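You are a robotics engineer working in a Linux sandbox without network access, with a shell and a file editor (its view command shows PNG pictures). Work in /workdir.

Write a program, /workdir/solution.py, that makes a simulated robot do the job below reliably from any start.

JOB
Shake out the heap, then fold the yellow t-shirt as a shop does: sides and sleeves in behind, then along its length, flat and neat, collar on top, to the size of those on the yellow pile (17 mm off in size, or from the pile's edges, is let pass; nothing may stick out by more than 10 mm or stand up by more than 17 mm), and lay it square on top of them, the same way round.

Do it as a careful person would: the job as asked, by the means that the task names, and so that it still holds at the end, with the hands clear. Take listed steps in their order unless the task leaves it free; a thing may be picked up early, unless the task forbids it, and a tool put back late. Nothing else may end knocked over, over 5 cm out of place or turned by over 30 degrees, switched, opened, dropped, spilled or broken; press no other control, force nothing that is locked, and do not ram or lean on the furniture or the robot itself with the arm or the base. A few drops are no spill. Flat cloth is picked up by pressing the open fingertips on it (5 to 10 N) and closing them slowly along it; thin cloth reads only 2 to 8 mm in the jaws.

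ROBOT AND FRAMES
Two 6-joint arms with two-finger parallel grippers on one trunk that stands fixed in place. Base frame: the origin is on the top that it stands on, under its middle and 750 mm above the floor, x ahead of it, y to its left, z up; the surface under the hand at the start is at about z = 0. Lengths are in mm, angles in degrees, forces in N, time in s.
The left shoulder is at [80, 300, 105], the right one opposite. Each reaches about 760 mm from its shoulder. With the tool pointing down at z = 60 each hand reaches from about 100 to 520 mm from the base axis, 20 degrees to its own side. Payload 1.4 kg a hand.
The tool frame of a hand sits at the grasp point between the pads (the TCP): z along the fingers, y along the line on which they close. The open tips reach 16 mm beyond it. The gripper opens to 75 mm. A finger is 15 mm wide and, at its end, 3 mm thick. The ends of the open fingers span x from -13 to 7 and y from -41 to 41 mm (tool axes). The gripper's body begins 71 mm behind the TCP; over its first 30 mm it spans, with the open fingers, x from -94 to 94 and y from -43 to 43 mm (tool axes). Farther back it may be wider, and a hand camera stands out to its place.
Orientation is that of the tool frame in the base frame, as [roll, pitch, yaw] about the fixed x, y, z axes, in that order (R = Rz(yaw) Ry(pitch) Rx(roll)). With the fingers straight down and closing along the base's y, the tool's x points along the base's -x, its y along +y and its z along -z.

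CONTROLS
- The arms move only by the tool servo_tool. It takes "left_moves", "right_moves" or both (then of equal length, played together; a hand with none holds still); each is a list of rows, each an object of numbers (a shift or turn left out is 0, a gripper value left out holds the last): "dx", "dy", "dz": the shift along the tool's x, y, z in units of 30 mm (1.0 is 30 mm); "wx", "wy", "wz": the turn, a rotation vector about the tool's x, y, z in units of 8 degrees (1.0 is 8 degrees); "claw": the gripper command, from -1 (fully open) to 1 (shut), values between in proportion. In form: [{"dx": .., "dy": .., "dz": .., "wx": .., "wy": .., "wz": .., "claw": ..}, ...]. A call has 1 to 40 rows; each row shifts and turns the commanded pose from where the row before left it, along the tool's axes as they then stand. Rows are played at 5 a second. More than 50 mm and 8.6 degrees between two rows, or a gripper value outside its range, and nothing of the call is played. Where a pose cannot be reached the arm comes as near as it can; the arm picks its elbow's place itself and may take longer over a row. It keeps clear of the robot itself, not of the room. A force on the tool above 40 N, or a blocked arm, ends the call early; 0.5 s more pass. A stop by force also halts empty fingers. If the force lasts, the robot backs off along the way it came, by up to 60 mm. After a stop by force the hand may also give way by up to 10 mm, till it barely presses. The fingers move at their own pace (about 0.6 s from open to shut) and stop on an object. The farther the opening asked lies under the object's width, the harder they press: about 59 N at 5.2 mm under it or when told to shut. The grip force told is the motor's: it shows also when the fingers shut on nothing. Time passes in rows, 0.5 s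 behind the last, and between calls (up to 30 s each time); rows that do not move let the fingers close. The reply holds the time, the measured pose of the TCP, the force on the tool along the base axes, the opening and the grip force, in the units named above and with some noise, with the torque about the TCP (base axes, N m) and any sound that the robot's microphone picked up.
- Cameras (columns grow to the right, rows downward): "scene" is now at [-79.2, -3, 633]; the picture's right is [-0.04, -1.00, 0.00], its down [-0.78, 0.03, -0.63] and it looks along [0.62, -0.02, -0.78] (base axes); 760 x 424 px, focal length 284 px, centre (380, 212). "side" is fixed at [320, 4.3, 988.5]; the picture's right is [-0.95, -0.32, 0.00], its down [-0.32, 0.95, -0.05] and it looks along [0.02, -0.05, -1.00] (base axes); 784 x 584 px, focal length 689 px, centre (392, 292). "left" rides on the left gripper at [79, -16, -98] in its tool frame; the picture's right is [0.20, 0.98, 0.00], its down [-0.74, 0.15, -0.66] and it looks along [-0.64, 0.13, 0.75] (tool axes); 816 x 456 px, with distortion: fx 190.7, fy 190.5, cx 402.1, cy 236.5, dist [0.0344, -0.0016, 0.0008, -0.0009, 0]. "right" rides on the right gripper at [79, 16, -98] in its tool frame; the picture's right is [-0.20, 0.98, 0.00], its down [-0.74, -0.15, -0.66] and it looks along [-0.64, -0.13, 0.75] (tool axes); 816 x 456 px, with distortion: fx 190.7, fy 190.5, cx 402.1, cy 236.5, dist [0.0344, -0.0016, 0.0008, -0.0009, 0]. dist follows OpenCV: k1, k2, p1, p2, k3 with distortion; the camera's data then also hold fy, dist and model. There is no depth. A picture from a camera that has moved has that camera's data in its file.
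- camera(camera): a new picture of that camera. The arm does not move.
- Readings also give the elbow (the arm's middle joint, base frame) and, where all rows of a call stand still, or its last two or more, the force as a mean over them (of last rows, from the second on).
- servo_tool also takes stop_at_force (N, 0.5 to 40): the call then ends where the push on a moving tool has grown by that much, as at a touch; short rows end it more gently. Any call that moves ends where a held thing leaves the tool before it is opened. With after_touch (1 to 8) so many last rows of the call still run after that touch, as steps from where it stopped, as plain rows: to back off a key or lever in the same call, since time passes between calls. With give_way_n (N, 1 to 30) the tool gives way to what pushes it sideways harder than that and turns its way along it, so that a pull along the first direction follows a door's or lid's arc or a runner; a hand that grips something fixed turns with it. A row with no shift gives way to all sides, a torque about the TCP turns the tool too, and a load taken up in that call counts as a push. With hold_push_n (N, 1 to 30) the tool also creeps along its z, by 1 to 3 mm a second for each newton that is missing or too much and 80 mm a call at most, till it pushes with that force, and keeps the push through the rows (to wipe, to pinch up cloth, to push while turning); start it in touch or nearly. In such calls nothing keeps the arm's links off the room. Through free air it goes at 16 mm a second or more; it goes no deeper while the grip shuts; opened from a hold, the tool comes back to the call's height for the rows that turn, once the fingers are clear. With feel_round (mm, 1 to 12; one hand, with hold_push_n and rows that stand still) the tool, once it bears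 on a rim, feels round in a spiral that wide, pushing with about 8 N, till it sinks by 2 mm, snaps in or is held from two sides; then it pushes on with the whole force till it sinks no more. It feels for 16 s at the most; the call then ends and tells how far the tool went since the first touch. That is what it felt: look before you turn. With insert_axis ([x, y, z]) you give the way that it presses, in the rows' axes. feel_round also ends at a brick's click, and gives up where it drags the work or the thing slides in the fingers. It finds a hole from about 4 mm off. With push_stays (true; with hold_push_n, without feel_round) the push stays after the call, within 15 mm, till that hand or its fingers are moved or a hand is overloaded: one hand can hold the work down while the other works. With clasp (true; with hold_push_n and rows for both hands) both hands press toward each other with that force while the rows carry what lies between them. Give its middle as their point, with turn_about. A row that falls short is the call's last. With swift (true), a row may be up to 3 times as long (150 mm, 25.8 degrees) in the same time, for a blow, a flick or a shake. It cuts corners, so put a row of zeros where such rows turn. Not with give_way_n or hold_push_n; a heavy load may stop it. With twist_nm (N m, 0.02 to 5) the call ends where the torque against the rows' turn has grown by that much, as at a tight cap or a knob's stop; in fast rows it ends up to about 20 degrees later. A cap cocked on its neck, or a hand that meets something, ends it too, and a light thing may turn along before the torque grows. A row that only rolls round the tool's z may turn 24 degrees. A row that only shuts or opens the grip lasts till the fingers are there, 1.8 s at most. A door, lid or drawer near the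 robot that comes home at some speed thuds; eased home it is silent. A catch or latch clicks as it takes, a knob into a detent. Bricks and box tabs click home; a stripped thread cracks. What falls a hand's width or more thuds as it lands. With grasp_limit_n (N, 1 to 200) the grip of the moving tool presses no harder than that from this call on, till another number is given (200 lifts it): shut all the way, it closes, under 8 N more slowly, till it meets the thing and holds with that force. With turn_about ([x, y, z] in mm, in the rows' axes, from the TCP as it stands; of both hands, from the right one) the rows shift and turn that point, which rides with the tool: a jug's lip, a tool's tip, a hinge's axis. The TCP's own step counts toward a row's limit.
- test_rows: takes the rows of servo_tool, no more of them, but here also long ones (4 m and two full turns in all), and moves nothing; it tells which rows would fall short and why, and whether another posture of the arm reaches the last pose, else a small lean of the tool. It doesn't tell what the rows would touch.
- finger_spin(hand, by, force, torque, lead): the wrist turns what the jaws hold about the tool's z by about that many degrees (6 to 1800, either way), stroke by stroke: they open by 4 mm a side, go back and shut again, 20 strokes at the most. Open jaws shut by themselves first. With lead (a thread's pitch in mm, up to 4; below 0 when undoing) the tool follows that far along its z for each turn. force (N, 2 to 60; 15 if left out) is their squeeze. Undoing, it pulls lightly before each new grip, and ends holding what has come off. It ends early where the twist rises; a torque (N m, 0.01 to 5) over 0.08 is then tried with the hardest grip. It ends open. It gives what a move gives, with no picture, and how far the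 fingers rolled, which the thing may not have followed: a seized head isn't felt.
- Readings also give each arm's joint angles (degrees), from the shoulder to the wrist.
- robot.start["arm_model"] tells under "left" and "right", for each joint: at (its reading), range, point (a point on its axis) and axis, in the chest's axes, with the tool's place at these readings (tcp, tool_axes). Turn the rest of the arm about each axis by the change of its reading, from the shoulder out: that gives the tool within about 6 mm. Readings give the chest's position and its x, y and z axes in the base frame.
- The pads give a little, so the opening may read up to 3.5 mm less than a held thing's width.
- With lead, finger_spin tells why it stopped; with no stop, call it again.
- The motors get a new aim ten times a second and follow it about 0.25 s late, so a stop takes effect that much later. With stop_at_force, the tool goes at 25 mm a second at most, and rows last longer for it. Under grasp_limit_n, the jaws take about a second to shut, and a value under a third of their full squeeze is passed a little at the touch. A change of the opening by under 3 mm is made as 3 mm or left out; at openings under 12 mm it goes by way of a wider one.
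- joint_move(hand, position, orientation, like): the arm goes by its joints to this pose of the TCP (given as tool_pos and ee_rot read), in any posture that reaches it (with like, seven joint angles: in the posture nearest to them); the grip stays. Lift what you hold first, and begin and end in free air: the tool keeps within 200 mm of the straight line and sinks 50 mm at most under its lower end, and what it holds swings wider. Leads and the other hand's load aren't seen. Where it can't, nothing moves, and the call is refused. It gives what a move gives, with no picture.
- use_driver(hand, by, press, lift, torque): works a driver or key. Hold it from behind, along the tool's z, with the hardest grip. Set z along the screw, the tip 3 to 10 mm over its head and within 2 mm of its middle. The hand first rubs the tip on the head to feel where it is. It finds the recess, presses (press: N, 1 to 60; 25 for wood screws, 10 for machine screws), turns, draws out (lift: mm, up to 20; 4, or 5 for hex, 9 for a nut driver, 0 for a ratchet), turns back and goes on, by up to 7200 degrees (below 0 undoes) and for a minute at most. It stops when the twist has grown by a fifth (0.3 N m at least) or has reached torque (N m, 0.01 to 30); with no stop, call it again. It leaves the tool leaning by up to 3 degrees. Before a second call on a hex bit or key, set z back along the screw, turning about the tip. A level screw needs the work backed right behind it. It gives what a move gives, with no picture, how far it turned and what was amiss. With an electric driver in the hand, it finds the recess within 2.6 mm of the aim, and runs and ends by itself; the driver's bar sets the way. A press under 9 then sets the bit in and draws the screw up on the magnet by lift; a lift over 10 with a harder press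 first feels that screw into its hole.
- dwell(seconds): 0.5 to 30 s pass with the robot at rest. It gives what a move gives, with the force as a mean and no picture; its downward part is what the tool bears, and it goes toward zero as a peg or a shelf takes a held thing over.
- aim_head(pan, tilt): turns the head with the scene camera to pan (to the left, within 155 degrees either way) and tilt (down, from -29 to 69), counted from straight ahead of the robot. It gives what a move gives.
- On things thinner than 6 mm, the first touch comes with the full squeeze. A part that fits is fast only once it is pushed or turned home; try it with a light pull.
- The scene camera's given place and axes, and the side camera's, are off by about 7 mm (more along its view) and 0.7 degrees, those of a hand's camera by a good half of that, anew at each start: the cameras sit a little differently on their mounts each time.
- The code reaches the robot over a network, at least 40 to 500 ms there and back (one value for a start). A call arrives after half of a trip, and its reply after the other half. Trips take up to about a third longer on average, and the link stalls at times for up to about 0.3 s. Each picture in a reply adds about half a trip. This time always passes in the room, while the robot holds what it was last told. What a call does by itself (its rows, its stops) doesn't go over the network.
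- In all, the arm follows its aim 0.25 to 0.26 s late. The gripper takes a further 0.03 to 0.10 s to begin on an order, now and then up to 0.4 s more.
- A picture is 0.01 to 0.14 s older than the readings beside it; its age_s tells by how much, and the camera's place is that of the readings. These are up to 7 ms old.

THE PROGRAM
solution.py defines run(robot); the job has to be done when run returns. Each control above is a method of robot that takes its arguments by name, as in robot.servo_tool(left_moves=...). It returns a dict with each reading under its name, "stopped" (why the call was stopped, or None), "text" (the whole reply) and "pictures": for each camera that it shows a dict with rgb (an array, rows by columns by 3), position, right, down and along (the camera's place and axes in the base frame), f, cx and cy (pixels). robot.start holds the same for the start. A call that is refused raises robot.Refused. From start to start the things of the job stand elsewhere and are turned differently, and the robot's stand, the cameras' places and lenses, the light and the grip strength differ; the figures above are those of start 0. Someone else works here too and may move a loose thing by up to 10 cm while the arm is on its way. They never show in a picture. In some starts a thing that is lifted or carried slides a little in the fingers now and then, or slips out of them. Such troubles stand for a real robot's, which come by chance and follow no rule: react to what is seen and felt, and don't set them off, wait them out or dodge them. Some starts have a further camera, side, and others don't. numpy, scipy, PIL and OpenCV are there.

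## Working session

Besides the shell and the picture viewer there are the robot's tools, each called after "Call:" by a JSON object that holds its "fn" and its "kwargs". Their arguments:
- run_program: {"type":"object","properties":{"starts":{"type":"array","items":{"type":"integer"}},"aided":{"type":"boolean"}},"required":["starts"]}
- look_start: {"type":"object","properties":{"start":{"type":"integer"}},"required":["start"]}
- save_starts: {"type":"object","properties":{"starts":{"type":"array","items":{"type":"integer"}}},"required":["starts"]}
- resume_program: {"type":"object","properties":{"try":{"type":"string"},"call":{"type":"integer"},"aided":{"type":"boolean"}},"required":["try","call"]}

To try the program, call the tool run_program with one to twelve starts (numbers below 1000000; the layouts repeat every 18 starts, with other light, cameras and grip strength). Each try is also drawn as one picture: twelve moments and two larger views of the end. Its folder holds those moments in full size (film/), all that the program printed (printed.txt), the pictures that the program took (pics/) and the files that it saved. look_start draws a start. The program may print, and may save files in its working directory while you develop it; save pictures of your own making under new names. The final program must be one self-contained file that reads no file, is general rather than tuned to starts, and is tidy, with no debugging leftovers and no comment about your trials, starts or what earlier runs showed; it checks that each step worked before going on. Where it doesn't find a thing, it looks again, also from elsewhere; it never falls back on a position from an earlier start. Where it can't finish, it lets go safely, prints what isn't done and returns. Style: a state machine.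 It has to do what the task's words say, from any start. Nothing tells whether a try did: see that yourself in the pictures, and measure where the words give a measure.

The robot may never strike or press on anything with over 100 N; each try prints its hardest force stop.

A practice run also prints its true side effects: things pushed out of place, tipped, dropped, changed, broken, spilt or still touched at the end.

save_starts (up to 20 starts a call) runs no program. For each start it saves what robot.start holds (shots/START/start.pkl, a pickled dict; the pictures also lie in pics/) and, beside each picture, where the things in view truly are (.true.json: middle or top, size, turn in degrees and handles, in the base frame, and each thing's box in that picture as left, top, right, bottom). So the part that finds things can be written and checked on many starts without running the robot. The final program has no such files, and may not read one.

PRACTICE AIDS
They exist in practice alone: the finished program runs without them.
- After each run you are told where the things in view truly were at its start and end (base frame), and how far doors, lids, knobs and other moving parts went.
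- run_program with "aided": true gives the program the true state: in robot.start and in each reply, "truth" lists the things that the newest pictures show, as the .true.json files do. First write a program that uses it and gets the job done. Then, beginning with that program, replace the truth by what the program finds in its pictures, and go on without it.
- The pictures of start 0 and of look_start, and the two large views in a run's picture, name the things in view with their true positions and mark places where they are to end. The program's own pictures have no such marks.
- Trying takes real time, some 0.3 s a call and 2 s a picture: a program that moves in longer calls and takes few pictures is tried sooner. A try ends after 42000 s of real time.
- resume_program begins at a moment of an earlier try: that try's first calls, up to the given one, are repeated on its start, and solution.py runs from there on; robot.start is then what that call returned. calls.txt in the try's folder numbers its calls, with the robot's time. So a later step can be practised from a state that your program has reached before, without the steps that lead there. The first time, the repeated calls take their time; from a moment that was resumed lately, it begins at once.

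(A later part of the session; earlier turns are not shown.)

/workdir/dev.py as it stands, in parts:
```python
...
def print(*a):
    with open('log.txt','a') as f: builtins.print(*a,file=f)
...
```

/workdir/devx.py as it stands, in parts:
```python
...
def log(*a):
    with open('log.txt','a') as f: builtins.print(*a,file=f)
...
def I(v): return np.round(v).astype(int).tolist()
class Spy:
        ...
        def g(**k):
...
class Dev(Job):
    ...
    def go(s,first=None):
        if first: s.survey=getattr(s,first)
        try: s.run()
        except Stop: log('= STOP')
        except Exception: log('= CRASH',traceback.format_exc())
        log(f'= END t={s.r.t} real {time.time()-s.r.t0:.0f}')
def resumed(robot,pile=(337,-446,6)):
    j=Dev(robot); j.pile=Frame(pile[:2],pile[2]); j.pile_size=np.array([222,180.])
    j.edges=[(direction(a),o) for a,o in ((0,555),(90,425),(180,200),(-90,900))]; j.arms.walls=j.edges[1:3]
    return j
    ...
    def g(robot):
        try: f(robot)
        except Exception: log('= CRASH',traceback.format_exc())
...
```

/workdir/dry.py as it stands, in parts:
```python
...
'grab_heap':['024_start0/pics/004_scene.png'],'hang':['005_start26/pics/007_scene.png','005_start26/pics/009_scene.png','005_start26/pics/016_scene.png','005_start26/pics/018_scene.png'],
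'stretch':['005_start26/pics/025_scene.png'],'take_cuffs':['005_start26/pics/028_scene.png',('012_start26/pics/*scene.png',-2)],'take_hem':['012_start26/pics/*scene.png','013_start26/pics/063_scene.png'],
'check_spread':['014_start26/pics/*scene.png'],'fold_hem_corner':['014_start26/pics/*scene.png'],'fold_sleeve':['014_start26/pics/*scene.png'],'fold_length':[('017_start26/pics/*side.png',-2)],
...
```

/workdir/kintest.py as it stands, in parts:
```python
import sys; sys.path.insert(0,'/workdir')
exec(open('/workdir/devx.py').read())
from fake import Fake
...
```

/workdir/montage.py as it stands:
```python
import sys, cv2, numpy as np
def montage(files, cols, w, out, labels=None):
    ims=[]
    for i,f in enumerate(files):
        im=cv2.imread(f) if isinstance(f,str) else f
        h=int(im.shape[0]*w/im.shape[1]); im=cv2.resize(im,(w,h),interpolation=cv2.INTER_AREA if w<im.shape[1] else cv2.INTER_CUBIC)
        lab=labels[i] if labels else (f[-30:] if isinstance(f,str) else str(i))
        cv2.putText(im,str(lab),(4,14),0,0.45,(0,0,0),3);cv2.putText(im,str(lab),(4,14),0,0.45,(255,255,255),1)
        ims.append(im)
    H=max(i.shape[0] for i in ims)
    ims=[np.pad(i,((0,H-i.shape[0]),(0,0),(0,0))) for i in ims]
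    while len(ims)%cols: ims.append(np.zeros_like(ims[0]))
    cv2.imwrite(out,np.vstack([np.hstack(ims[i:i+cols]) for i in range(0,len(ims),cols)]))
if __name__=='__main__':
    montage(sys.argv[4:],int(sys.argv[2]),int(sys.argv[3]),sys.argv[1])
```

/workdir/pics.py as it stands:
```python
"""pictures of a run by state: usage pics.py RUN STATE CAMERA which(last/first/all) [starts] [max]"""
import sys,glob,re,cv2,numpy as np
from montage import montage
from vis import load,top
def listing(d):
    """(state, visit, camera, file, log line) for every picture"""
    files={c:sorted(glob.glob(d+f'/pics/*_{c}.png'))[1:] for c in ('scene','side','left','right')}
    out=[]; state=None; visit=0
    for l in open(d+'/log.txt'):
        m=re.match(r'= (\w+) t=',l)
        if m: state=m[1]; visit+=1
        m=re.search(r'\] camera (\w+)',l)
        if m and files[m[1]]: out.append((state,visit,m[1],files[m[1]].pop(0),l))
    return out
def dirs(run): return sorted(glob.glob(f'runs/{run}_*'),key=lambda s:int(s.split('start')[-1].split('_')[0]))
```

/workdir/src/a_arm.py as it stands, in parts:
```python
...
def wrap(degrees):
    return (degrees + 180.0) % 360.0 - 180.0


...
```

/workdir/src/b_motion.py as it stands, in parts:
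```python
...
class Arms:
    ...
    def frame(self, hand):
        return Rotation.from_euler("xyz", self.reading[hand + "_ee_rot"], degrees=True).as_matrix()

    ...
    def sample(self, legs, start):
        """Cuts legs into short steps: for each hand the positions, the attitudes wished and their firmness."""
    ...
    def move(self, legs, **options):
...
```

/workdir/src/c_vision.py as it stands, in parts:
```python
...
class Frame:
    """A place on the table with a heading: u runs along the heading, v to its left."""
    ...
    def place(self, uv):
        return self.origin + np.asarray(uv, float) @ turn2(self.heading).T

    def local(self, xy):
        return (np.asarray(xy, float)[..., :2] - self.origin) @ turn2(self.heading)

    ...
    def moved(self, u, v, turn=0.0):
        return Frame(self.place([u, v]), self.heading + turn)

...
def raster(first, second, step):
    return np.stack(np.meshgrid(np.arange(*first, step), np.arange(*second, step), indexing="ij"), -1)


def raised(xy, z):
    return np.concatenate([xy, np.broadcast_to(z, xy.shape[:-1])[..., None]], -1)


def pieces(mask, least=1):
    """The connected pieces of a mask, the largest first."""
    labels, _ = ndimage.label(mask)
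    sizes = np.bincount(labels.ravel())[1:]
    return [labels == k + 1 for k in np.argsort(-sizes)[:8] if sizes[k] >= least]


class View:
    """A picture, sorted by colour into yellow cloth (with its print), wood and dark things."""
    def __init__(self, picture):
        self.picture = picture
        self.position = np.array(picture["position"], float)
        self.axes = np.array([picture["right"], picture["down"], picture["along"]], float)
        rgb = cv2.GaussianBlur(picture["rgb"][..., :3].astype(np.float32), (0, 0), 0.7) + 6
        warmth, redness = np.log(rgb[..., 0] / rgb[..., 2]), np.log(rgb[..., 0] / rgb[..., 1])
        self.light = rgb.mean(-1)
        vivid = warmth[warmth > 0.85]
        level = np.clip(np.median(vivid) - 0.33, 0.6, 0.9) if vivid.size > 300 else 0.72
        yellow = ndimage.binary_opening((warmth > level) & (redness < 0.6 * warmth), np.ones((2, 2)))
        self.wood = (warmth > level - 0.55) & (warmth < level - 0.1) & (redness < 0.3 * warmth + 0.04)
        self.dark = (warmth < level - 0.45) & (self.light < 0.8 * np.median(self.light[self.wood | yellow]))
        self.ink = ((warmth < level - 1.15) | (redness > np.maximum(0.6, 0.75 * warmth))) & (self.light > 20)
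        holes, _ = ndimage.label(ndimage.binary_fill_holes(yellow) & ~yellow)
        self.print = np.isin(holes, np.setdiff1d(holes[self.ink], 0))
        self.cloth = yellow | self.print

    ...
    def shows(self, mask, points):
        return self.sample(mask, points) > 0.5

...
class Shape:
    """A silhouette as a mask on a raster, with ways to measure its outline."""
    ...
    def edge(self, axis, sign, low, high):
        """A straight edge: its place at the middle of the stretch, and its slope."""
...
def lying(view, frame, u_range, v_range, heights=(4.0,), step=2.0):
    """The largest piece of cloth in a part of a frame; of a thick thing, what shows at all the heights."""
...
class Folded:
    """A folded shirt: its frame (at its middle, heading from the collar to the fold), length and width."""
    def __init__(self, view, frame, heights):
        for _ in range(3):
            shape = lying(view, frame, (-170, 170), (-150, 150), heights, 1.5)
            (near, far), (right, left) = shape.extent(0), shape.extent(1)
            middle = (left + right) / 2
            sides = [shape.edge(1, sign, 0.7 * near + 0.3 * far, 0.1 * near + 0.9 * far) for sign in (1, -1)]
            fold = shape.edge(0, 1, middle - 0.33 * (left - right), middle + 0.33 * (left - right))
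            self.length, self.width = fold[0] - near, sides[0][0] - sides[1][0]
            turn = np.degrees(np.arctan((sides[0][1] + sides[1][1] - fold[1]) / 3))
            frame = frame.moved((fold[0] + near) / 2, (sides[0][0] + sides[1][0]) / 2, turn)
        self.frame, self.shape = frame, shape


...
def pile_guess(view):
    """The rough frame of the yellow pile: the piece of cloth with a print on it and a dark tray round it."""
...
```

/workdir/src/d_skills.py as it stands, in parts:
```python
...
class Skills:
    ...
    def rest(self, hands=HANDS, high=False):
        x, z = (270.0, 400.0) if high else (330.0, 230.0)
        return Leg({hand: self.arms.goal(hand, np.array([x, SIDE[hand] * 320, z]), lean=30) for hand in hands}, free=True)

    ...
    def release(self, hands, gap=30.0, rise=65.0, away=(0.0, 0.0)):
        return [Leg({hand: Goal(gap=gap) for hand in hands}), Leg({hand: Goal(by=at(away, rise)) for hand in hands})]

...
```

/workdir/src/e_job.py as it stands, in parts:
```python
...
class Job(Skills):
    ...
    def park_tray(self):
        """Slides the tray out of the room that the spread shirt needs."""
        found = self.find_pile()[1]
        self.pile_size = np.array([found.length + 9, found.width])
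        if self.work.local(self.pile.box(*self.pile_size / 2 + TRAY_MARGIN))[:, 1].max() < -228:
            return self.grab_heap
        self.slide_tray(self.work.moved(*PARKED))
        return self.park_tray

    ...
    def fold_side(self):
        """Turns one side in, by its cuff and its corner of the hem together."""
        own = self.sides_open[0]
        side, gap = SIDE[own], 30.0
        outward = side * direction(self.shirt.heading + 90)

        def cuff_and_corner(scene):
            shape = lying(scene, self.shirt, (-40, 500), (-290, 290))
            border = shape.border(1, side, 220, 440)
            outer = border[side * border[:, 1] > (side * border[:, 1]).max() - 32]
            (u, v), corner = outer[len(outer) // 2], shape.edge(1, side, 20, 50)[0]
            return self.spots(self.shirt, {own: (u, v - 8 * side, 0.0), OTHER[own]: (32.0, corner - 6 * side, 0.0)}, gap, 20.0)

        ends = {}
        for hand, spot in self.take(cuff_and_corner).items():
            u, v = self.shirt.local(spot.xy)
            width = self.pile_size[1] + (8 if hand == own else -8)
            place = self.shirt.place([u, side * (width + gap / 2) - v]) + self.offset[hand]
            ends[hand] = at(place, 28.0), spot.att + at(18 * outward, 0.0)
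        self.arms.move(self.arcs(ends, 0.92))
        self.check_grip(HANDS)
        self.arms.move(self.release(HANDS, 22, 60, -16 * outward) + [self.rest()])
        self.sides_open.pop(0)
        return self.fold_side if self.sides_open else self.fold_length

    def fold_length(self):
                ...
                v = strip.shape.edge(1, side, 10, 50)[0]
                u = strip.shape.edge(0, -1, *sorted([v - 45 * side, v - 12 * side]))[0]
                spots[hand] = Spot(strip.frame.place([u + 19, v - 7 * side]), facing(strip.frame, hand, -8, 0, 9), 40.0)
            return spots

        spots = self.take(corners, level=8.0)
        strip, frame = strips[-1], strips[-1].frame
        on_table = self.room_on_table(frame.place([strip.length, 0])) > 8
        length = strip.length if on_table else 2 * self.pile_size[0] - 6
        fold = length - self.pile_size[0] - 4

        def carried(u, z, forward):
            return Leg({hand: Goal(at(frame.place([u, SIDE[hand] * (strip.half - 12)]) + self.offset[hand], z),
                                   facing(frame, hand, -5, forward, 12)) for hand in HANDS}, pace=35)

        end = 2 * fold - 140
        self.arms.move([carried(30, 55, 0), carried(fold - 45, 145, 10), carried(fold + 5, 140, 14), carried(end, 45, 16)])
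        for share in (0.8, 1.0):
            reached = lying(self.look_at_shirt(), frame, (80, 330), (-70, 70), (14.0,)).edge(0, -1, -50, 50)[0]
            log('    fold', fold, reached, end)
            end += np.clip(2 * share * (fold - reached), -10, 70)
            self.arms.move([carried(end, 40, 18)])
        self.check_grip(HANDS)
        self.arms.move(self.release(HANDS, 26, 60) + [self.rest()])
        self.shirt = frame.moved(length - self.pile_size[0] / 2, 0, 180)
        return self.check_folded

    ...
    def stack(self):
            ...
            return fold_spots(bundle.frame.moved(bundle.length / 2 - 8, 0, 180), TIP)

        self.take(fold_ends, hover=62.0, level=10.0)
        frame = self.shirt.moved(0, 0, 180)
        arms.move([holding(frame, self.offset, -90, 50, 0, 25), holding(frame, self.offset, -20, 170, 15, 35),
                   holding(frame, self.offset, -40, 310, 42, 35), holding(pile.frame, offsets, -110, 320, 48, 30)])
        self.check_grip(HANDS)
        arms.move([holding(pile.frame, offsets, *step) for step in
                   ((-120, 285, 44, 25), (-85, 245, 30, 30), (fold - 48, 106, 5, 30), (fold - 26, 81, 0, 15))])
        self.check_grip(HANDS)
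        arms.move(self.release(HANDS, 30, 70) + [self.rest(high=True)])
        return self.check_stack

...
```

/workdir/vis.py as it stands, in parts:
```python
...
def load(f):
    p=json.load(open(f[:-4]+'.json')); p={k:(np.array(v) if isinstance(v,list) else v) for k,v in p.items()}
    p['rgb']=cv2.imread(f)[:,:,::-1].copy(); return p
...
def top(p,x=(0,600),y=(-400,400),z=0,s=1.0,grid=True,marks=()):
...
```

View /workdir/v/a.png

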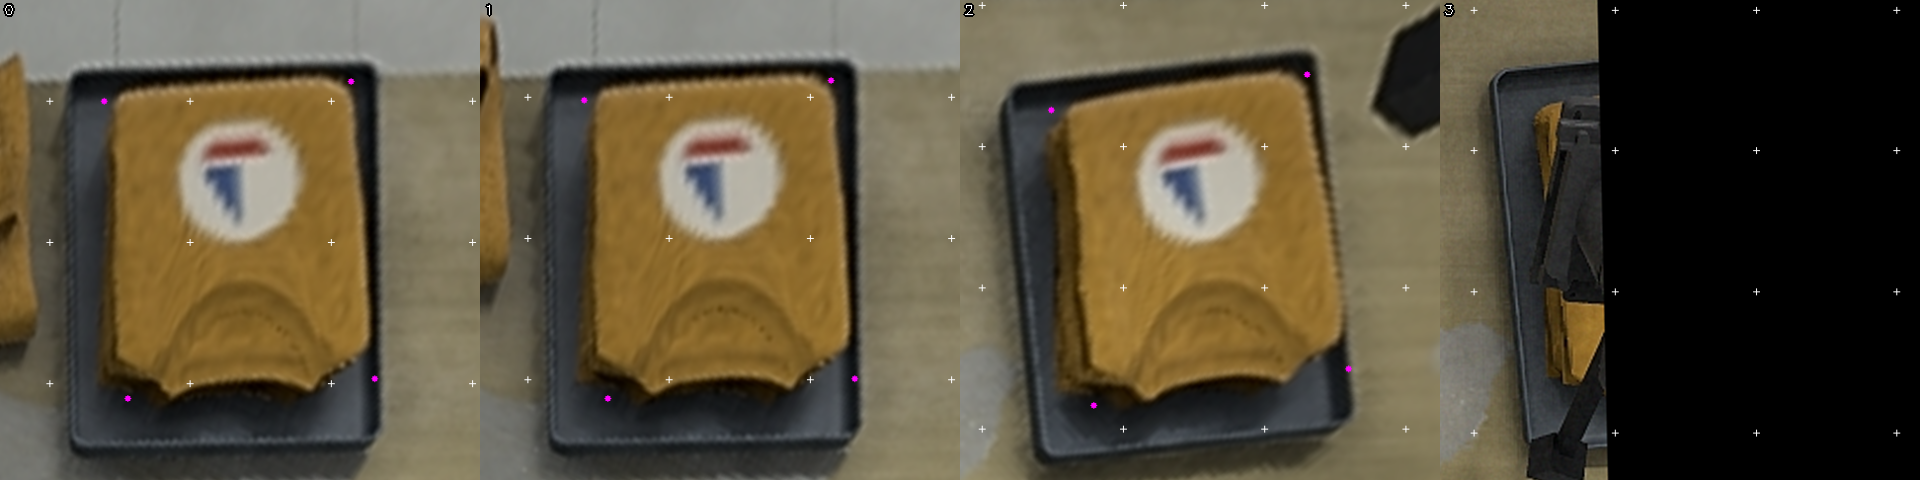

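```bash
cd /workdir && cat > /tmp/t7.py <<'E'
import sys,json,re; sys.path.insert(0,'/workdir')
exec(open('/workdir/devx.py').read())
from vis import load,top
from pics import listing
items=[]
for d in sorted(glob.glob('shots/*'),key=lambda s:int(s.split('/')[1]))[:36]:
    f=glob.glob(d+'/pics/*scene.png')[0]; T=[t for t in json.load(open(f[:-4]+'.true.json'))['things'] if t['name']=='folded yellow t-shirt']
    if T: t=max(T,key=lambda t:t['centre'][2]); items.append((f,t['centre'][:2],t['yaw']-90))
items+=[('runs/033_start26/pics/119_scene.png',(403,-225),1),('runs/032_start26/pics/117_scene.png',(401,-226),1),('runs/032_start26/pics/104_scene.png',(338,-446),6)]
R=[]
for f,c,h in items:
    v=View(load(f)); g=pile_guess(v)
    if g is None: print(f,'none'); continue
    F=Folded(v,g,(PILE_TOP-6,RIM_TOP)); fr=Frame(F.frame.origin,g.heading)
    sh=lying(v,fr,(-170,170),(-150,150),(PILE_TOP-6,),1.5)
    cl=[np.degrees(np.arctan(x)) +g.heading-h for x in (sh.edge(1,1,-60,85)[1],sh.edge(1,-1,-60,85)[1],-sh.edge(0,1,-60,60)[1])]
    grid=raster((-185,185),(-160,160),1.5); m=ndimage.binary_fill_holes(v.shows(v.dark|v.cloth,raised(fr.place(grid),RIM_TOP)))
    m=ndimage.binary_opening(m,np.ones((9,9))); s=Shape(pieces(m)[0],grid)
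    tr=[np.degrees(np.arctan(x))+g.heading-h for x in (s.edge(1,1,-110,110)[1],s.edge(1,-1,-110,110)[1],-s.edge(0,-1,-90,90)[1],-s.edge(0,1,-90,90)[1])]
    T=Frame(c,h); R.append([wrap(g.heading-h),wrap(F.frame.heading-h),np.median(tr),np.mean(cl[:2]),*T.local(F.frame.origin),F.length,F.width])
    print(f[:22],I(c),h,np.array(R[-1]),np.array(cl),np.array(tr))
print(np.mean(R,0),np.std(R,0))
E
python3 /tmp/t7.py
```

```text
shots/0/pics/000_scene [365, -352] 21.0 [ -3.5  -0.4  -9.1  -5.2   1.9   2.5 213.5 185.1] [-4.6 -5.8 -0.7] [ -4.2 -21.4  34.3 -13.9]
shots/1/pics/000_scene.png none
shots/2/pics/000_scene.png none
shots/3/pics/000_scene [322, 1] -4.0 [ -0.8   1.1  -0.8   1.  -14.    4.5 213.1 172.2] [-1.9  3.9  2. ] [ 0.8 -0.8 -0.8 -0.8]
shots/4/pics/000_scene [344, -266] 29.0 [  0.4  -1.    0.3  -2.    7.   -2.2 211.1 184.5] [-5.5  1.5  1.8] [  1.1   1.1  -0.6 -15.5]
shots/5/pics/000_scene [294, -223] 9.0 [  2.3   2.8   0.2   2.3  -9.    5.4 210.8 178.4] [-3.5  8.1  2.3] [ 3.1 -0.   0.4 -0.6]
shots/6/pics/000_scene.png none
shots/7/pics/000_scene.png none
shots/8/pics/000_scene.png none
shots/9/pics/000_scene.png none
shots/10/pics/000_scen [351, -31] -19.0 [  0.6   1.3  -0.2   0.9  -8.9   6.6 212.2 169.2] [-1.8  3.5  2. ] [-0.2 -0.2  6.3 -0.4]
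shots/11/pics/000_scen [317, -203] -25.0 [  1.8   2.    1.    1.8  -6.5   3.3 210.8 168.9] [-1.7  5.3  3.2] [ 0.3 -1.3  7.5  1.8]
shots/12/pics/000_scen [370, -207] -5.0 [  0.    1.5   4.3   0.9  -5.2   4.  210.9 173.8] [-3.5  5.3  2.8] [-3.1  0.   8.6 13.2]
shots/13/pics/000_scene.png none
shots/14/pics/000_scen [516, -195] 36.0 [  0.3   1.3   0.9   0.8  -8.1  10.6 207.9 183. ] [-3.2  4.9  1.7] [ 1.  16.8 -0.7  0.7]
shots/15/pics/000_scen [286, -261] -16.0 [  0.7   0.8  -0.    0.2  -8.5  -6.  216.5 177.5] [-3.9  4.2  2.1] [-0.  -0.  20.9 -0.2]
shots/16/pics/000_scene.png none
shots/17/pics/000_scen [299, -328] 25.0 [ -3.2  -0.1  -0.6  -3.8  -5.4  -3.4 213.3 184.5] [-6.1 -1.4 -0.4] [ -0.9 -27.2  32.4  -0.3]
shots/18/pics/000_scen [365, -352] 21.0 [ -4.4   0.2  -7.6  -1.2  -7.6  13.  206.2 180.1] [-4.4  2.  -0.3] [ -1.3 -18.1  29.6 -13.9]
shots/19/pics/000_scene.png none
shots/20/pics/000_scene.png none
shots/21/pics/000_scen [322, 1] -4.0 [  4.    0.4  -0.6  -0.1  -5.1  10.  210.8 168.7] [-3.   2.8  1.2] [ 0.1 -1.4  2.1 -1.7]
shots/22/pics/000_scen [344, -266] 29.0 [  0.1   0.5   0.1   0.1  -4.8   7.8 211.6 182.4] [-5.2  5.3  1.5] [ 0.1  3.9  0.1 -0.9]
shots/23/pics/000_scen [294, -223] 9.0 [  0.5   1.4  -0.4   1.6 -16.7  -1.4 210.8 179. ] [-4.2  7.4  1.9] [ 2.  -0.3 -0.5 -0.5]
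shots/24/pics/000_scene.png none
shots/25/pics/000_scene.png none
shots/26/pics/000_scene.png none
shots/27/pics/000_scene.png none
shots/28/pics/000_scen [351, -31] -19.0 [  0.6   0.3  -0.2   0.6 -10.    1.1 210.8 168.7] [-2.4  3.5 -0.8] [-0.2 -0.2  0.1 -2.3]
shots/29/pics/000_scen [317, -203] -25.0 [ -0.5   0.9   1.1   1.3  -3.4  -2.6 206.2 165.4] [-1.6  4.2  2.3] [ 0.3 -5.9  5.2  1.9]
shots/30/pics/000_scen [370, -207] -5.0 [  2.    1.2   0.8   0.8   9.1  -8.8 220.4 180.9] [-3.8  5.5  2. ] [0.4 1.2 8.6 0.1]
shots/31/pics/000_scene.png none
shots/32/pics/000_scen [516, -195] 36.0 [ -0.5   0.2  -0.5  -0.5  -6.9   0.4 210.9 182.2] [-5.1  4.2  0.9] [-0.5 16.1 -1.4 -0.5]
shots/33/pics/000_scen [286, -261] -16.0 [ -0.7   0.3   2.1  -0.7  -8.9  -7.6 210.9 173.1] [-5.4  4.   1.4] [-0.7  3.9  5.   0.3]
shots/34/pics/000_scene.png none
shots/35/pics/000_scen [299, -328] 25.0 [ -4.3  -0.3  -7.5  -0.2  -4.    5.5 210.8 180. ] [-4.3  3.9 -0.1] [ -0.4 -20.8  34.7 -14.7]
runs/033_start26/pics/ [403, -225] 1 [ -1.    3.6   1.4   3.   -1.4  -9.6 211.8 175.7] [-3.3  9.4  3.2] [-4.9  5.2  0.9  1.9]
runs/032_start26/pics/ [401, -226] 1 [ -1.    3.5   1.9   3.   -2.   -9.7 212.2 175.9] [-3.3  9.4  3.2] [-0.2  6.7  0.9  2.8]
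runs/032_start26/pics/ [338, -446] 6 [  0.    2.1   0.8  -0.6  -4.8  -7.8 210.8 182.6] [-3.5  2.3  4.2] [0.8 0.8 0.  1.9]
[ -0.3   1.   -0.6   0.2  -5.3   0.7 211.5 177. ] [2.  1.2 3.1 1.9 5.7 6.7 2.9 5.9]
```

```bash
cd /workdir && cat > /tmp/t8.py <<'E'
import sys; sys.path.insert(0,'/workdir')
exec(open('/workdir/devx.py').read())
from vis import load,top
from montage import montage
ims=[]
for f,c in (('runs/033_start26/pics/119_scene.png',(403,-225)),('shots/5/pics/000_scene.png',(294,-223))):
    p=load(f); v=View(p); x,y=c
    ims.append(top(p,(x-170,x+170),(y-170,y+170),40,0.7))
    q=dict(p); q['rgb']=np.dstack([v.cloth*255,v.wood*120,v.dark*255]).astype(np.uint8)
    ims.append(top(q,(x-170,x+170),(y-170,y+170),40,0.7))
os.remove('v/a.png'); montage(ims,4,480,'v/a.png')
E
python3 /tmp/t8.py
```

```text
(no output)
```

View /workdir/v/a.png

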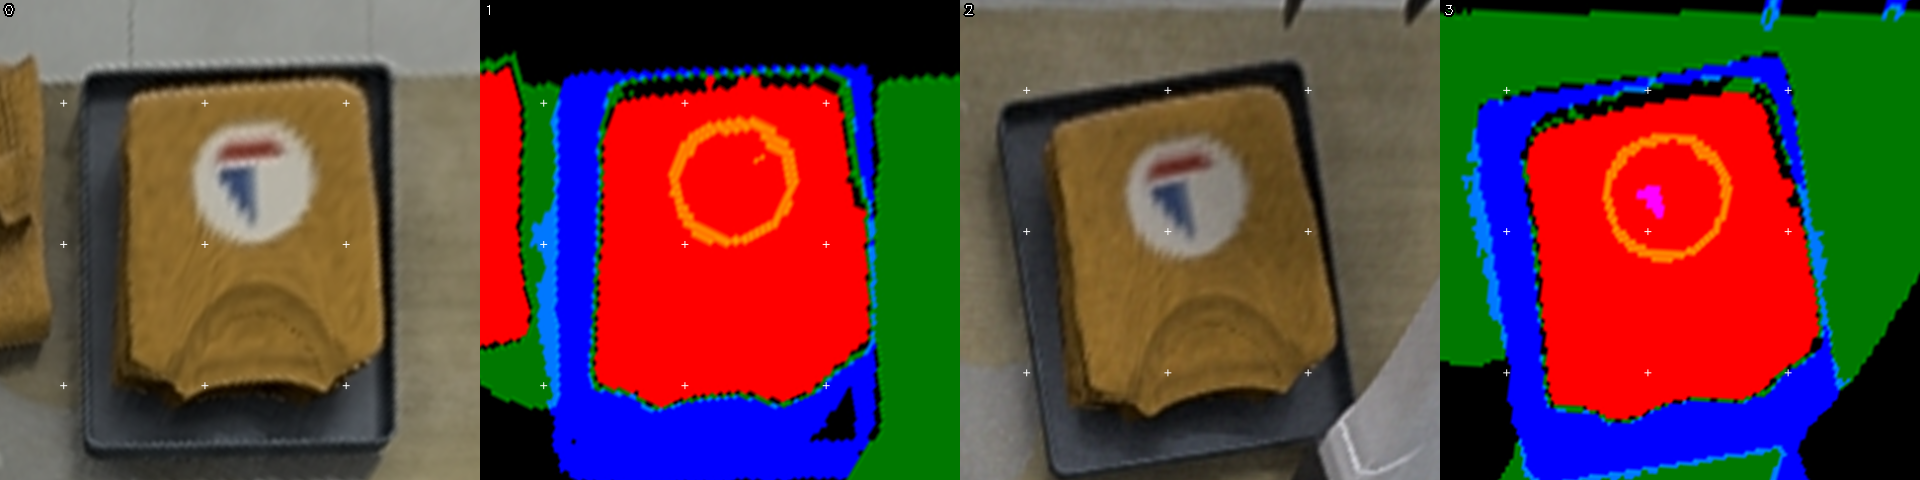

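```bash
cd /workdir && cat > /tmp/t9.py <<'E'
import sys; sys.path.insert(0,'/workdir')
exec(open('/workdir/devx.py').read())
from vis import load,top
np.set_printoptions(precision=2)
for f,pts in (('runs/033_start26/pics/119_scene.png',[((490,-200),(560,-200)),((460,-280),(460,-370))]),('shots/5/pics/000_scene.png',[((370,-200),(450,-200)),((360,-270),(360,-350))]),('runs/033_start26/pics/090_scene.png',[((300,-60),(300,-110))])):
    p=load(f); v=View(p)
    rgb = cv2.GaussianBlur(p["rgb"][..., :3].astype(np.float32), (0, 0), 0.7) + 6
    w, r = np.log(rgb[..., 0] / rgb[..., 2]), np.log(rgb[..., 0] / rgb[..., 1]); print(f,'level',np.median(w[w>0.85])-.33)
    for a,b in pts:
        P=raised(np.linspace(a,b,22),40.)[None]
        for n,im in (('w',w),('r',r),('r/w',r/np.maximum(w,.1)),('l',v.light/100)): print(n.ljust(4),v.sample(im,P)[0])
        print()
E
python3 /tmp/t9.py
```

```text
runs/033_start26/pics/119_scene.png level 0.69584286
w    [1.02 1.01 0.97 0.88 0.75 0.69 0.73 0.72 0.38 0.05 0.01 0.01 0.02 0.02 0.02 0.02 0.02 0.02 0.02 0.02 0.02 0.01]
r    [ 0.27  0.27  0.26  0.24  0.22  0.2   0.22  0.2   0.1  -0.   -0.01 -0.01 -0.01 -0.01 -0.01 -0.02 -0.02 -0.02 -0.01 -0.01 -0.01 -0.02]
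r/w  [ 0.26  0.26  0.27  0.28  0.29  0.3   0.29  0.28  0.18 -0.04 -0.14 -0.14 -0.12 -0.12 -0.14 -0.16 -0.17 -0.15 -0.14 -0.13 -0.14 -0.15]
l    [1.03 1.03 1.04 1.09 1.13 0.99 0.64 0.36 0.38 0.65 1.14 1.42 1.51 1.49 1.48 1.48 1.48 1.48 1.49 1.49 1.49 1.49]

w    [ 0.76  0.95  1.04  1.05  1.04  1.04  1.02  0.91  0.71  0.52  0.24 -0.02  0.04  0.12  0.18  0.2   0.22  0.23  0.24  0.25  0.25  0.25]
r    [ 0.22  0.25  0.27  0.27  0.27  0.27  0.27  0.25  0.21  0.17  0.08 -0.04 -0.02  0.02  0.04  0.05  0.05  0.05  0.05  0.05  0.05  0.05]
r/w  [ 0.28  0.27  0.26  0.26  0.26  0.26  0.27  0.28  0.3   0.34  0.28 -0.37 -0.21  0.12  0.21  0.23  0.24  0.23  0.21  0.2   0.2   0.22]
l    [1.05 1.01 1.   1.   1.01 1.02 1.03 1.09 1.08 0.76 0.37 0.28 0.58 1.1  1.26 1.26 1.26 1.26 1.27 1.29 1.31 1.33]

shots/5/pics/000_scene.png level 0.7214024
w    [0.95 1.04 1.05 1.   0.86 0.72 0.65 0.48 0.22 0.16 0.17 0.21 0.24 0.25 0.26 0.27 0.27 0.28 0.28 0.29 0.29 0.26]
r    [0.26 0.28 0.28 0.28 0.26 0.23 0.23 0.19 0.09 0.05 0.05 0.06 0.07 0.07 0.07 0.06 0.06 0.06 0.06 0.07 0.07 0.07]
r/w  [0.28 0.27 0.27 0.28 0.3  0.32 0.35 0.41 0.42 0.3  0.26 0.27 0.28 0.27 0.26 0.25 0.22 0.21 0.22 0.23 0.24 0.25]
l    [0.82 0.85 0.88 0.92 0.96 0.88 0.57 0.29 0.24 0.47 0.85 1.05 1.07 1.07 1.06 1.04 1.03 1.01 1.02 1.02 1.   0.99]

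w    [1.1  1.09 1.08 1.02 0.89 0.76 0.69 0.41 0.09 0.13 0.18 0.24 0.28 0.3  0.3  0.29 0.29 0.3  0.29 0.28 0.28 0.28]
r    [0.29 0.28 0.28 0.28 0.27 0.25 0.25 0.15 0.03 0.05 0.05 0.06 0.07 0.07 0.08 0.07 0.07 0.07 0.07 0.07 0.07 0.07]
r/w  [0.26 0.26 0.26 0.27 0.3  0.33 0.36 0.38 0.23 0.36 0.3  0.27 0.24 0.24 0.26 0.25 0.24 0.24 0.23 0.24 0.24 0.24]
l    [0.74 0.74 0.74 0.76 0.8  0.73 0.43 0.19 0.22 0.52 0.85 0.89 0.87 0.86 0.86 0.88 0.91 0.93 0.94 0.96 0.98 0.98]

runs/033_start26/pics/090_scene.png level 0.6804112
w    [1.05 1.04 1.02 1.04 1.06 1.03 1.02 0.98 0.87 0.72 0.57 0.44 0.33 0.28 0.27 0.26 0.27 0.27 0.27 0.27 0.27 0.27]
r    [0.27 0.27 0.26 0.27 0.27 0.27 0.26 0.26 0.24 0.21 0.17 0.12 0.08 0.06 0.06 0.05 0.05 0.06 0.06 0.06 0.06 0.06]
r/w  [0.25 0.26 0.26 0.26 0.26 0.26 0.26 0.27 0.28 0.29 0.29 0.28 0.24 0.22 0.21 0.2  0.2  0.21 0.21 0.21 0.21 0.21]
l    [0.9  0.91 0.92 0.91 0.91 0.93 0.95 0.98 1.02 1.04 0.98 0.91 0.92 0.95 0.98 1.01 1.04 1.07 1.08 1.09 1.09 1.1 ]
```

```bash
cd /workdir && python3 - <<'E'
p='src/c_vision.py'; s=open(p).read()
old=s[s.index("        self.dark = (warmth"):s.index("        self.ink =")]
s=s.replace(old,'''        sheen = warmth > (np.median(warmth[self.wood]) + level) / 2 + 0.06 if self.wood.any() else yellow
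        yellow = ndimage.binary_dilation(yellow, iterations=4, mask=sheen & (redness < 0.6 * warmth))
'''+old)
open(p,'w').write(s)
E
python3 /tmp/t7.py | grep -v none | cut -c1-125; python3 /tmp/t8.py
```

```text
shots/0/pics/000_scene [365, -352] 21.0 [ -5.1  -1.   -5.5  -3.9   6.2   0.5 221.7 189. ] [-5.1 -2.7 -0.9] [ -1.2 -22.3  33.3
shots/3/pics/000_scene [322, 1] -4.0 [ -0.8   0.6  -0.8   1.   -9.8   4.9 222.8 174. ] [-1.9  3.9  2. ] [ 0.8 -0.8 -0.8 -0.8]
shots/4/pics/000_scene [344, -266] 29.0 [ -2.4  -0.2  -0.5  -2.4   8.1  -3.3 216.4 187.6] [-4.8 -0.1  3.1] [ 1.4 -0.9 -0.5 -0
shots/5/pics/000_scene [294, -223] 9.0 [  1.3   2.9   0.4  -0.2  -5.9   4.4 216.9 181.4] [-3.9  3.6  1.3] [ 2.1  0.5  0.4 -0.
shots/10/pics/000_scen [351, -31] -19.0 [  0.6   1.1  -0.2   1.1  -8.4   6.6 215.2 171.4] [-1.8  4.1  2. ] [-0.2 -0.2  7.2 -1
shots/11/pics/000_scen [317, -203] -25.0 [ -0.3   1.9  -0.7   2.   -0.8   3.4 222.8 170.2] [-1.5  5.5  2.4] [-0.3 -1.1  7.2 -
shots/12/pics/000_scen [370, -207] -5.0 [ -2.1   1.4   3.3   0.8  -1.9   3.8 219.8 175.6] [-3.3  4.9  0.7] [10.8 -0.6  6.9 -0
shots/14/pics/000_scen [516, -195] 36.0 [ -0.5   0.6  -0.1   0.4  -4.4   9.7 217.1 187. ] [-3.4  4.2  0.9] [ 0.3 17.5 -0.5 -0
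shots/15/pics/000_scen [286, -261] -16.0 [  0.1   1.    0.1   1.2  -4.8  -6.5 225.8 178.8] [-3.4  5.9  2.1] [ 0.1  0.1 20.2  
shots/17/pics/000_scen [299, -328] 25.0 [ -4.4  -0.6  -1.   -6.8  -5.9  -4.6 218.2 188.7] [-5.  -8.5 -1.7] [ -1.3 -29.8  32.7
shots/18/pics/000_scen [365, -352] 21.0 [ -4.6  -1.9  -7.3  -2.3  -6.5  12.1 214.8 184.5] [-4.6  0.1 -3.9] [ -1.5 -18.3  29.7
shots/21/pics/000_scen [322, 1] -4.0 [  0.2   0.2  -0.6   0.2  -0.7  10.2 219.8 170.8] [-3.3  3.7  0.2] [ 0.2 -1.4  0.7 -1.7]
shots/22/pics/000_scen [344, -266] 29.0 [ -2.4  -0.3  -0.7  -1.3  -4.2   6.6 213.7 187.7] [-4.8  2.2  0.4] [ 2.2 -0.9 -0.5 -1
shots/23/pics/000_scen [294, -223] 9.0 [  1.    1.5  -0.2  -0.7 -14.7  -2.6 216.2 182.4] [-4.8  3.3  5.2] [ 1.8 -0.5  0.1 -0.
shots/24/pics/000_scen [347, -409] 19.0 [ -7.  -16.9  -4.6 -24.5  -9.7  25.3 222.4 145.1] [ -6.4 -42.6   0.6] [  0.7 -56.6  3
shots/28/pics/000_scen [351, -31] -19.0 [  0.6   3.1  -0.2   0.3  -7.2   0.4 220.4 171.3] [-2.9  3.5  6.1] [-0.2 -0.2  1.  -1
shots/29/pics/000_scen [317, -203] -25.0 [ -0.5   3.1   1.4   1.9   1.   -3.3 216.2 169. ] [-1.6  5.4  3.7] [ 0.3 -5.9  5.2  
shots/30/pics/000_scen [370, -207] -5.0 [ -1.8   1.2   0.5   0.5   9.8  -8.9 222.5 182.4] [-3.   4.   2.3] [0.5 0.5 3.4 0.1]
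shots/32/pics/000_scen [516, -195] 36.0 [  0.9   1.3  -0.9  -1.5  -4.8  -1.4 218.  186.5] [-5.   2.   7.8] [-0.7 15.3 -1.5 -1
shots/33/pics/000_scen [286, -261] -16.0 [ -0.7   0.5  -0.7  -0.1  -4.2  -8.2 222.8 175.5] [-4.2  4.   2.1] [-1.5 -0.7  5.  -
shots/35/pics/000_scen [299, -328] 25.0 [ -1.8   0.9  -0.1  -2.4  -1.8   3.4 216.6 185. ] [-5.3  0.5  5.2] [ -0.3 -18.4  30.9
runs/033_start26/pics/ [403, -225] 1 [ -1.    2.4  -1.    2.2   2.4  -9.7 222.1 179.9] [-3.3  7.7  1.8] [-4.9  4.4  0.9 -2.9]
runs/032_start26/pics/ [401, -226] 1 [ -1.    2.4  -1.8   1.3   2.5 -10.3 222.4 180.5] [-3.3  6.   0.4] [-1.  -2.5  0.9 -2.9]
runs/032_start26/pics/ [338, -446] 6 [  1.1   0.9   0.3  -0.6   0.2  -8.4 217.4 186.2] [-3.5  2.3  3.9] [ 0.4  1.1  0.2 -0.8]
[ -1.3   0.3  -0.9  -1.4  -2.7   1.  219.2 178.8] [2.1 3.8 2.1 5.2 5.7 8.3 3.2 9.5]
```

View /workdir/v/a.png

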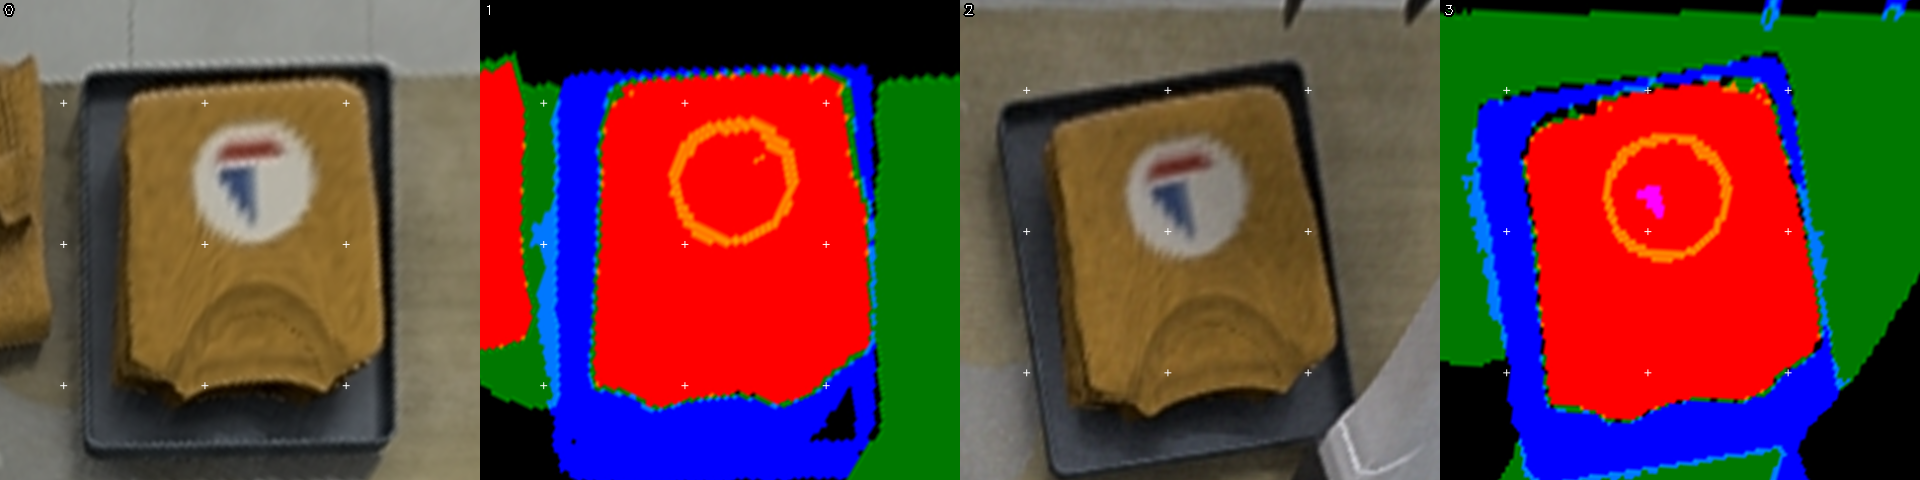

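```bash
cd /workdir && cat > /tmp/t10.py <<'E'
import sys; sys.path.insert(0,'/workdir')
exec(open('/workdir/devx.py').read())
from vis import load,top
np.set_printoptions(precision=2)
R=[]
for d in sorted(glob.glob('shots/*'),key=lambda s:int(s.split('/')[1])):
    p=load(glob.glob(d+'/pics/*scene.png')[0]); v=View(p)
    rgb = cv2.GaussianBlur(p["rgb"][..., :3].astype(np.float32), (0, 0), 0.7) + 6
    w, r = np.log(rgb[..., 0] / rgb[..., 2]), np.log(rgb[..., 0] / rgb[..., 1])
    P=raised(raster((120,470),(-450,350),8.),0.); wd=v.shows(v.wood,P); c=v.cloth&~v.print
    R.append([int(d[6:]),*np.percentile(v.sample(w,P)[wd],[50,90]),*np.percentile(v.sample(r,P)[wd],[50,90]),np.median(w[v.wood]),np.median(r[v.wood]),np.median(w[c]),np.median(r[c])])
R=np.array(R); print(R[np.argsort(R[:,1]-R[:,7])][::3])
E
python3 /tmp/t10.py
```

```text
[[ 60053.        0.32      0.39      0.05      0.07      0.37      0.06      1.12      0.26]
 [950196.        0.39      0.44      0.08      0.1       0.42      0.08      1.16      0.29]
 [    23.        0.38      0.43      0.1       0.11      0.42      0.1       1.14      0.3 ]
 [    15.        0.3       0.34      0.07      0.08      0.31      0.07      1.05      0.27]
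 [500141.        0.43      0.48      0.11      0.13      0.47      0.12      1.17      0.31]
 [700163.        0.37      0.44      0.06      0.08      0.42      0.07      1.1       0.26]
 [100097.        0.39      0.44      0.1       0.12      0.42      0.11      1.12      0.3 ]
 [  4031.        0.39      0.44      0.11      0.12      0.41      0.11      1.11      0.31]
 [    33.        0.27      0.31      0.03      0.04      0.29      0.03      0.98      0.23]
 [  5042.        0.34      0.4       0.08      0.09      0.37      0.08      1.04      0.28]
 [     6.        0.27      0.31      0.03      0.04      0.29      0.03      0.96      0.22]
 [    24.        0.28      0.33      0.06      0.07      0.3       0.06      0.96      0.25]
 [  2011.        0.34      0.38      0.08      0.09      0.36      0.09      1.01      0.28]
 [    31.        0.44      0.49      0.13      0.15      0.47      0.14      1.1       0.33]
 [  1003.        0.31      0.35      0.06      0.07      0.32      0.06      0.98      0.25]
 [  3020.        0.46      0.49      0.11      0.12      0.47      0.11      1.11      0.31]
 [    34.        0.38      0.42      0.09      0.1       0.39      0.09      1.03      0.28]
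 [     1.        0.27      0.31      0.04      0.05      0.29      0.04      0.91      0.23]
 [ 70064.        0.3       0.34      0.04      0.05      0.33      0.05      0.94      0.23]]
```

```bash
cd /workdir && python3 - <<'E'
p='src/c_vision.py'; s=open(p).read()
a=s.index("        sheen = warmth"); b=s.index("        self.dark = (warmth")
s=s[:a]+'''        if yellow.any():
            sheen = (warmth > level - 0.24) & (redness > np.median(redness[yellow]) - 0.09) & (redness < 0.6 * warmth)
            yellow = ndimage.binary_dilation(yellow, iterations=4, mask=sheen)
'''+s[b:]
open(p,'w').write(s)
E
python3 /tmp/t7.py | grep -v none | cut -c1-112; python3 /tmp/t8.py
```

```text
shots/0/pics/000_scene [365, -352] 21.0 [ -5.5  -0.4  -0.8  -4.    5.5   1.  223.4 188.8] [-4.3 -3.7  0.1] [ -0.
shots/3/pics/000_scene [322, 1] -4.0 [ -0.1   1.3  -1.    0.5 -10.5   4.8 222.7 175. ] [-2.4  3.4  1.3] [ 0.7 -0
shots/4/pics/000_scene [344, -266] 29.0 [ -2.4  -0.6  -0.3  -2.4   9.1  -2.2 220.4 187.1] [-4.8 -0.1  3.1] [ 1.4
shots/5/pics/000_scene [294, -223] 9.0 [  0.5   0.9   0.5  -0.1  -4.9   4.8 219.7 182.8] [-4.2  4.   1.9] [ 2.  
shots/10/pics/000_scen [351, -31] -19.0 [  0.6   1.5  -0.2   1.1  -5.4   6.6 221.2 171.6] [-1.8  4.1  0.6] [-0.2
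shots/11/pics/000_scen [317, -203] -25.0 [ -0.3   2.3  -0.3   2.   -0.9   3.6 222.8 171.5] [-1.5  5.5  2.4] [ 0.
shots/12/pics/000_scen [370, -207] -5.0 [ -1.3   1.3   4.1   1.   -1.8   3.6 219.8 176.3] [-3.7  5.6  1.5] [11.6
shots/14/pics/000_scen [516, -195] 36.0 [  0.9   0.2   0.4  -0.   -5.3  10.  220.1 186.7] [-3.2  3.2  2.3] [ 0.9
shots/15/pics/000_scen [286, -261] -16.0 [  0.1   0.9   0.1   1.2  -4.1  -6.1 225.8 179.8] [-3.4  5.9  1.5] [ 0.
shots/17/pics/000_scen [299, -328] 25.0 [ -3.2  -1.   -0.6  -5.8  -4.4  -5.  222.8 190.1] [-5.5 -6.1 -0.4] [ -0.
shots/18/pics/000_scen [365, -352] 21.0 [ -2.6  -0.8  -0.8  -1.4  -5.4  11.7 216.6 184.7] [-3.7  0.9  0.2] [ -1.
shots/21/pics/000_scen [322, 1] -4.0 [ -0.8  -0.4  -0.8   0.4  -0.2  10.7 219.8 171.5] [-1.9  2.7 -0.8] [ 0.  -1
shots/22/pics/000_scen [344, -266] 29.0 [  0.1  -0.8  -0.3  -1.7  -4.2   6.4 217.1 187.4] [-4.6  1.2  1.5] [ 0.1
shots/23/pics/000_scen [294, -223] 9.0 [  1.    0.4  -0.2  -0.2 -12.8  -2.3 217.4 182.2] [-3.7  3.3  1. ] [ 1.8 
shots/24/pics/000_scen [347, -409] 19.0 [ -6.5 -17.4  -0.6 -24.4  -9.3  24.7 222.5 146.9] [ -6.5 -42.4  -0.9] [ 
shots/28/pics/000_scen [351, -31] -19.0 [ -1.    1.3  -1.1   0.5  -5.5   1.  220.3 171.7] [-2.7  3.7  1.8] [-0.2
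shots/29/pics/000_scen [317, -203] -25.0 [ -1.6   3.    1.1   1.9  -1.   -2.8 219.6 170.9] [-1.6  5.4  2.6] [-0.
shots/30/pics/000_scen [370, -207] -5.0 [  0.    1.6   0.8   1.2  11.3  -9.5 227.  183.5] [-2.3  4.7  3.5] [0.8 
shots/32/pics/000_scen [516, -195] 36.0 [ -0.2  -0.1  -1.   -1.6  -2.9  -0.5 221.1 186.1] [-4.2  1.   1.2] [-0.9
shots/33/pics/000_scen [286, -261] -16.0 [  0.1   0.8  -0.7   0.1  -4.3  -8.2 222.6 176.5] [-4.6  4.7  1.5] [-0.
shots/35/pics/000_scen [299, -328] 25.0 [ -4.3   0.8  -0.4  -2.5  -1.9   4.2 218.2 184.5] [-4.3 -0.8  2.7] [ -0.
runs/033_start26/pics/ [403, -225] 1 [ -1.    2.8  -1.4   1.3   2.7 -10.4 222.2 181.2] [-3.3  6.   1.1] [-5.6 -1
runs/032_start26/pics/ [401, -226] 1 [ -1.    1.6  -1.    0.7   2.9 -10.5 222.8 181.4] [-3.3  4.8  1.8] [-1.  -1
runs/032_start26/pics/ [338, -446] 6 [  1.1   1.   -0.2  -0.9  -0.4  -7.8 219.  186. ] [-3.5  1.7  3.9] [ 0.4  1
[ -1.1   0.   -0.2  -1.4  -2.2   1.2 221.  179.3] [2.  3.8 1.1 5.2 5.5 8.2 2.5 9.1]
```

View /workdir/v/a.png

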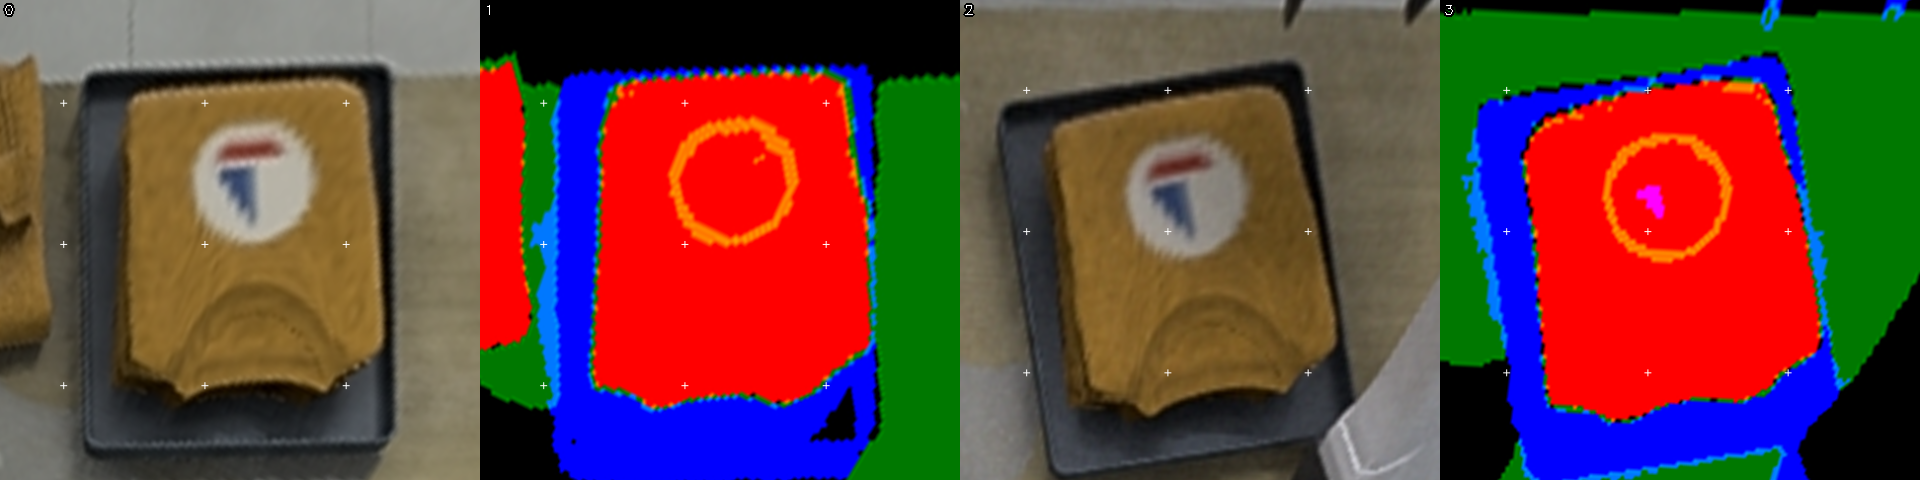

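```bash
cd /workdir && python3 - <<'E'
p='src/c_vision.py'; s=open(p).read()
s=s.replace("turn = np.degrees(np.arctan((sides[0][1] + sides[1][1] - fold[1]) / 3))","turn = np.degrees(np.arctan((sides[0][1] + sides[1][1]) / 2))")
open(p,'w').write(s)
p='src/e_job.py'; s=open(p).read()
s=s.replace("np.array([found.length + 9, found.width])","np.array([found.length + 4, found.width])")
s=s.replace("(8 if hand == own else -8)","(2 if hand == own else -12)")
s=s.replace("fold = length - self.pile_size[0] - 4","fold = length - self.pile_size[0] + 7").replace("else 2 * self.pile_size[0] - 6","else 2 * self.pile_size[0] - 10")
s=s.replace("carried(end, 45, 16)])","carried(end, 66, 16)])").replace("self.arms.move([carried(end, 40, 18)])","self.arms.move([carried(end, 64, 18)])")
s=s.replace("self.arms.move(self.release(HANDS, 26, 60) + [self.rest()])\n        self.shirt = frame.moved(length","self.arms.move([carried(end + 4, 44, 18)] + self.release(HANDS, 26, 60) + [self.rest()])\n        self.shirt = frame.moved(length")
s=s.replace("((-120, 285, 44, 25), (-85, 245, 30, 30), (fold - 48, 106, 5, 30), (fold - 26, 81, 0, 15))","((-120, 275, 44, 25), (-85, 235, 30, 30), (fold - 55, 100, 5, 30), (fold - 29, 76, 0, 15))")
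open(p,'w').write(s)
p='devx.py'; s=open(p).read()
s=s.replace("np.array([222,180.])","np.array([224,186.])")
open(p,'w').write(s)
E
cat > solution.py <<'E'
exec(open('/workdir/devx.py').read())
@guarded
def run(robot):
    j=resumed(robot); j.max_troubles=1; j.stop_at='return_tray'
    j.offset={'left':np.array([-18.,-3]),'right':np.array([-10.,2])}
    j.shirt=Frame((135,0),2.5); j.go('fold_length')
E
sed -n 67,70p runs/033_start26/calls.txt
```

```text
67 128.8 s servo_tool
68 137.0 s servo_tool
69 137.1 s camera
70 137.2 s camera
```

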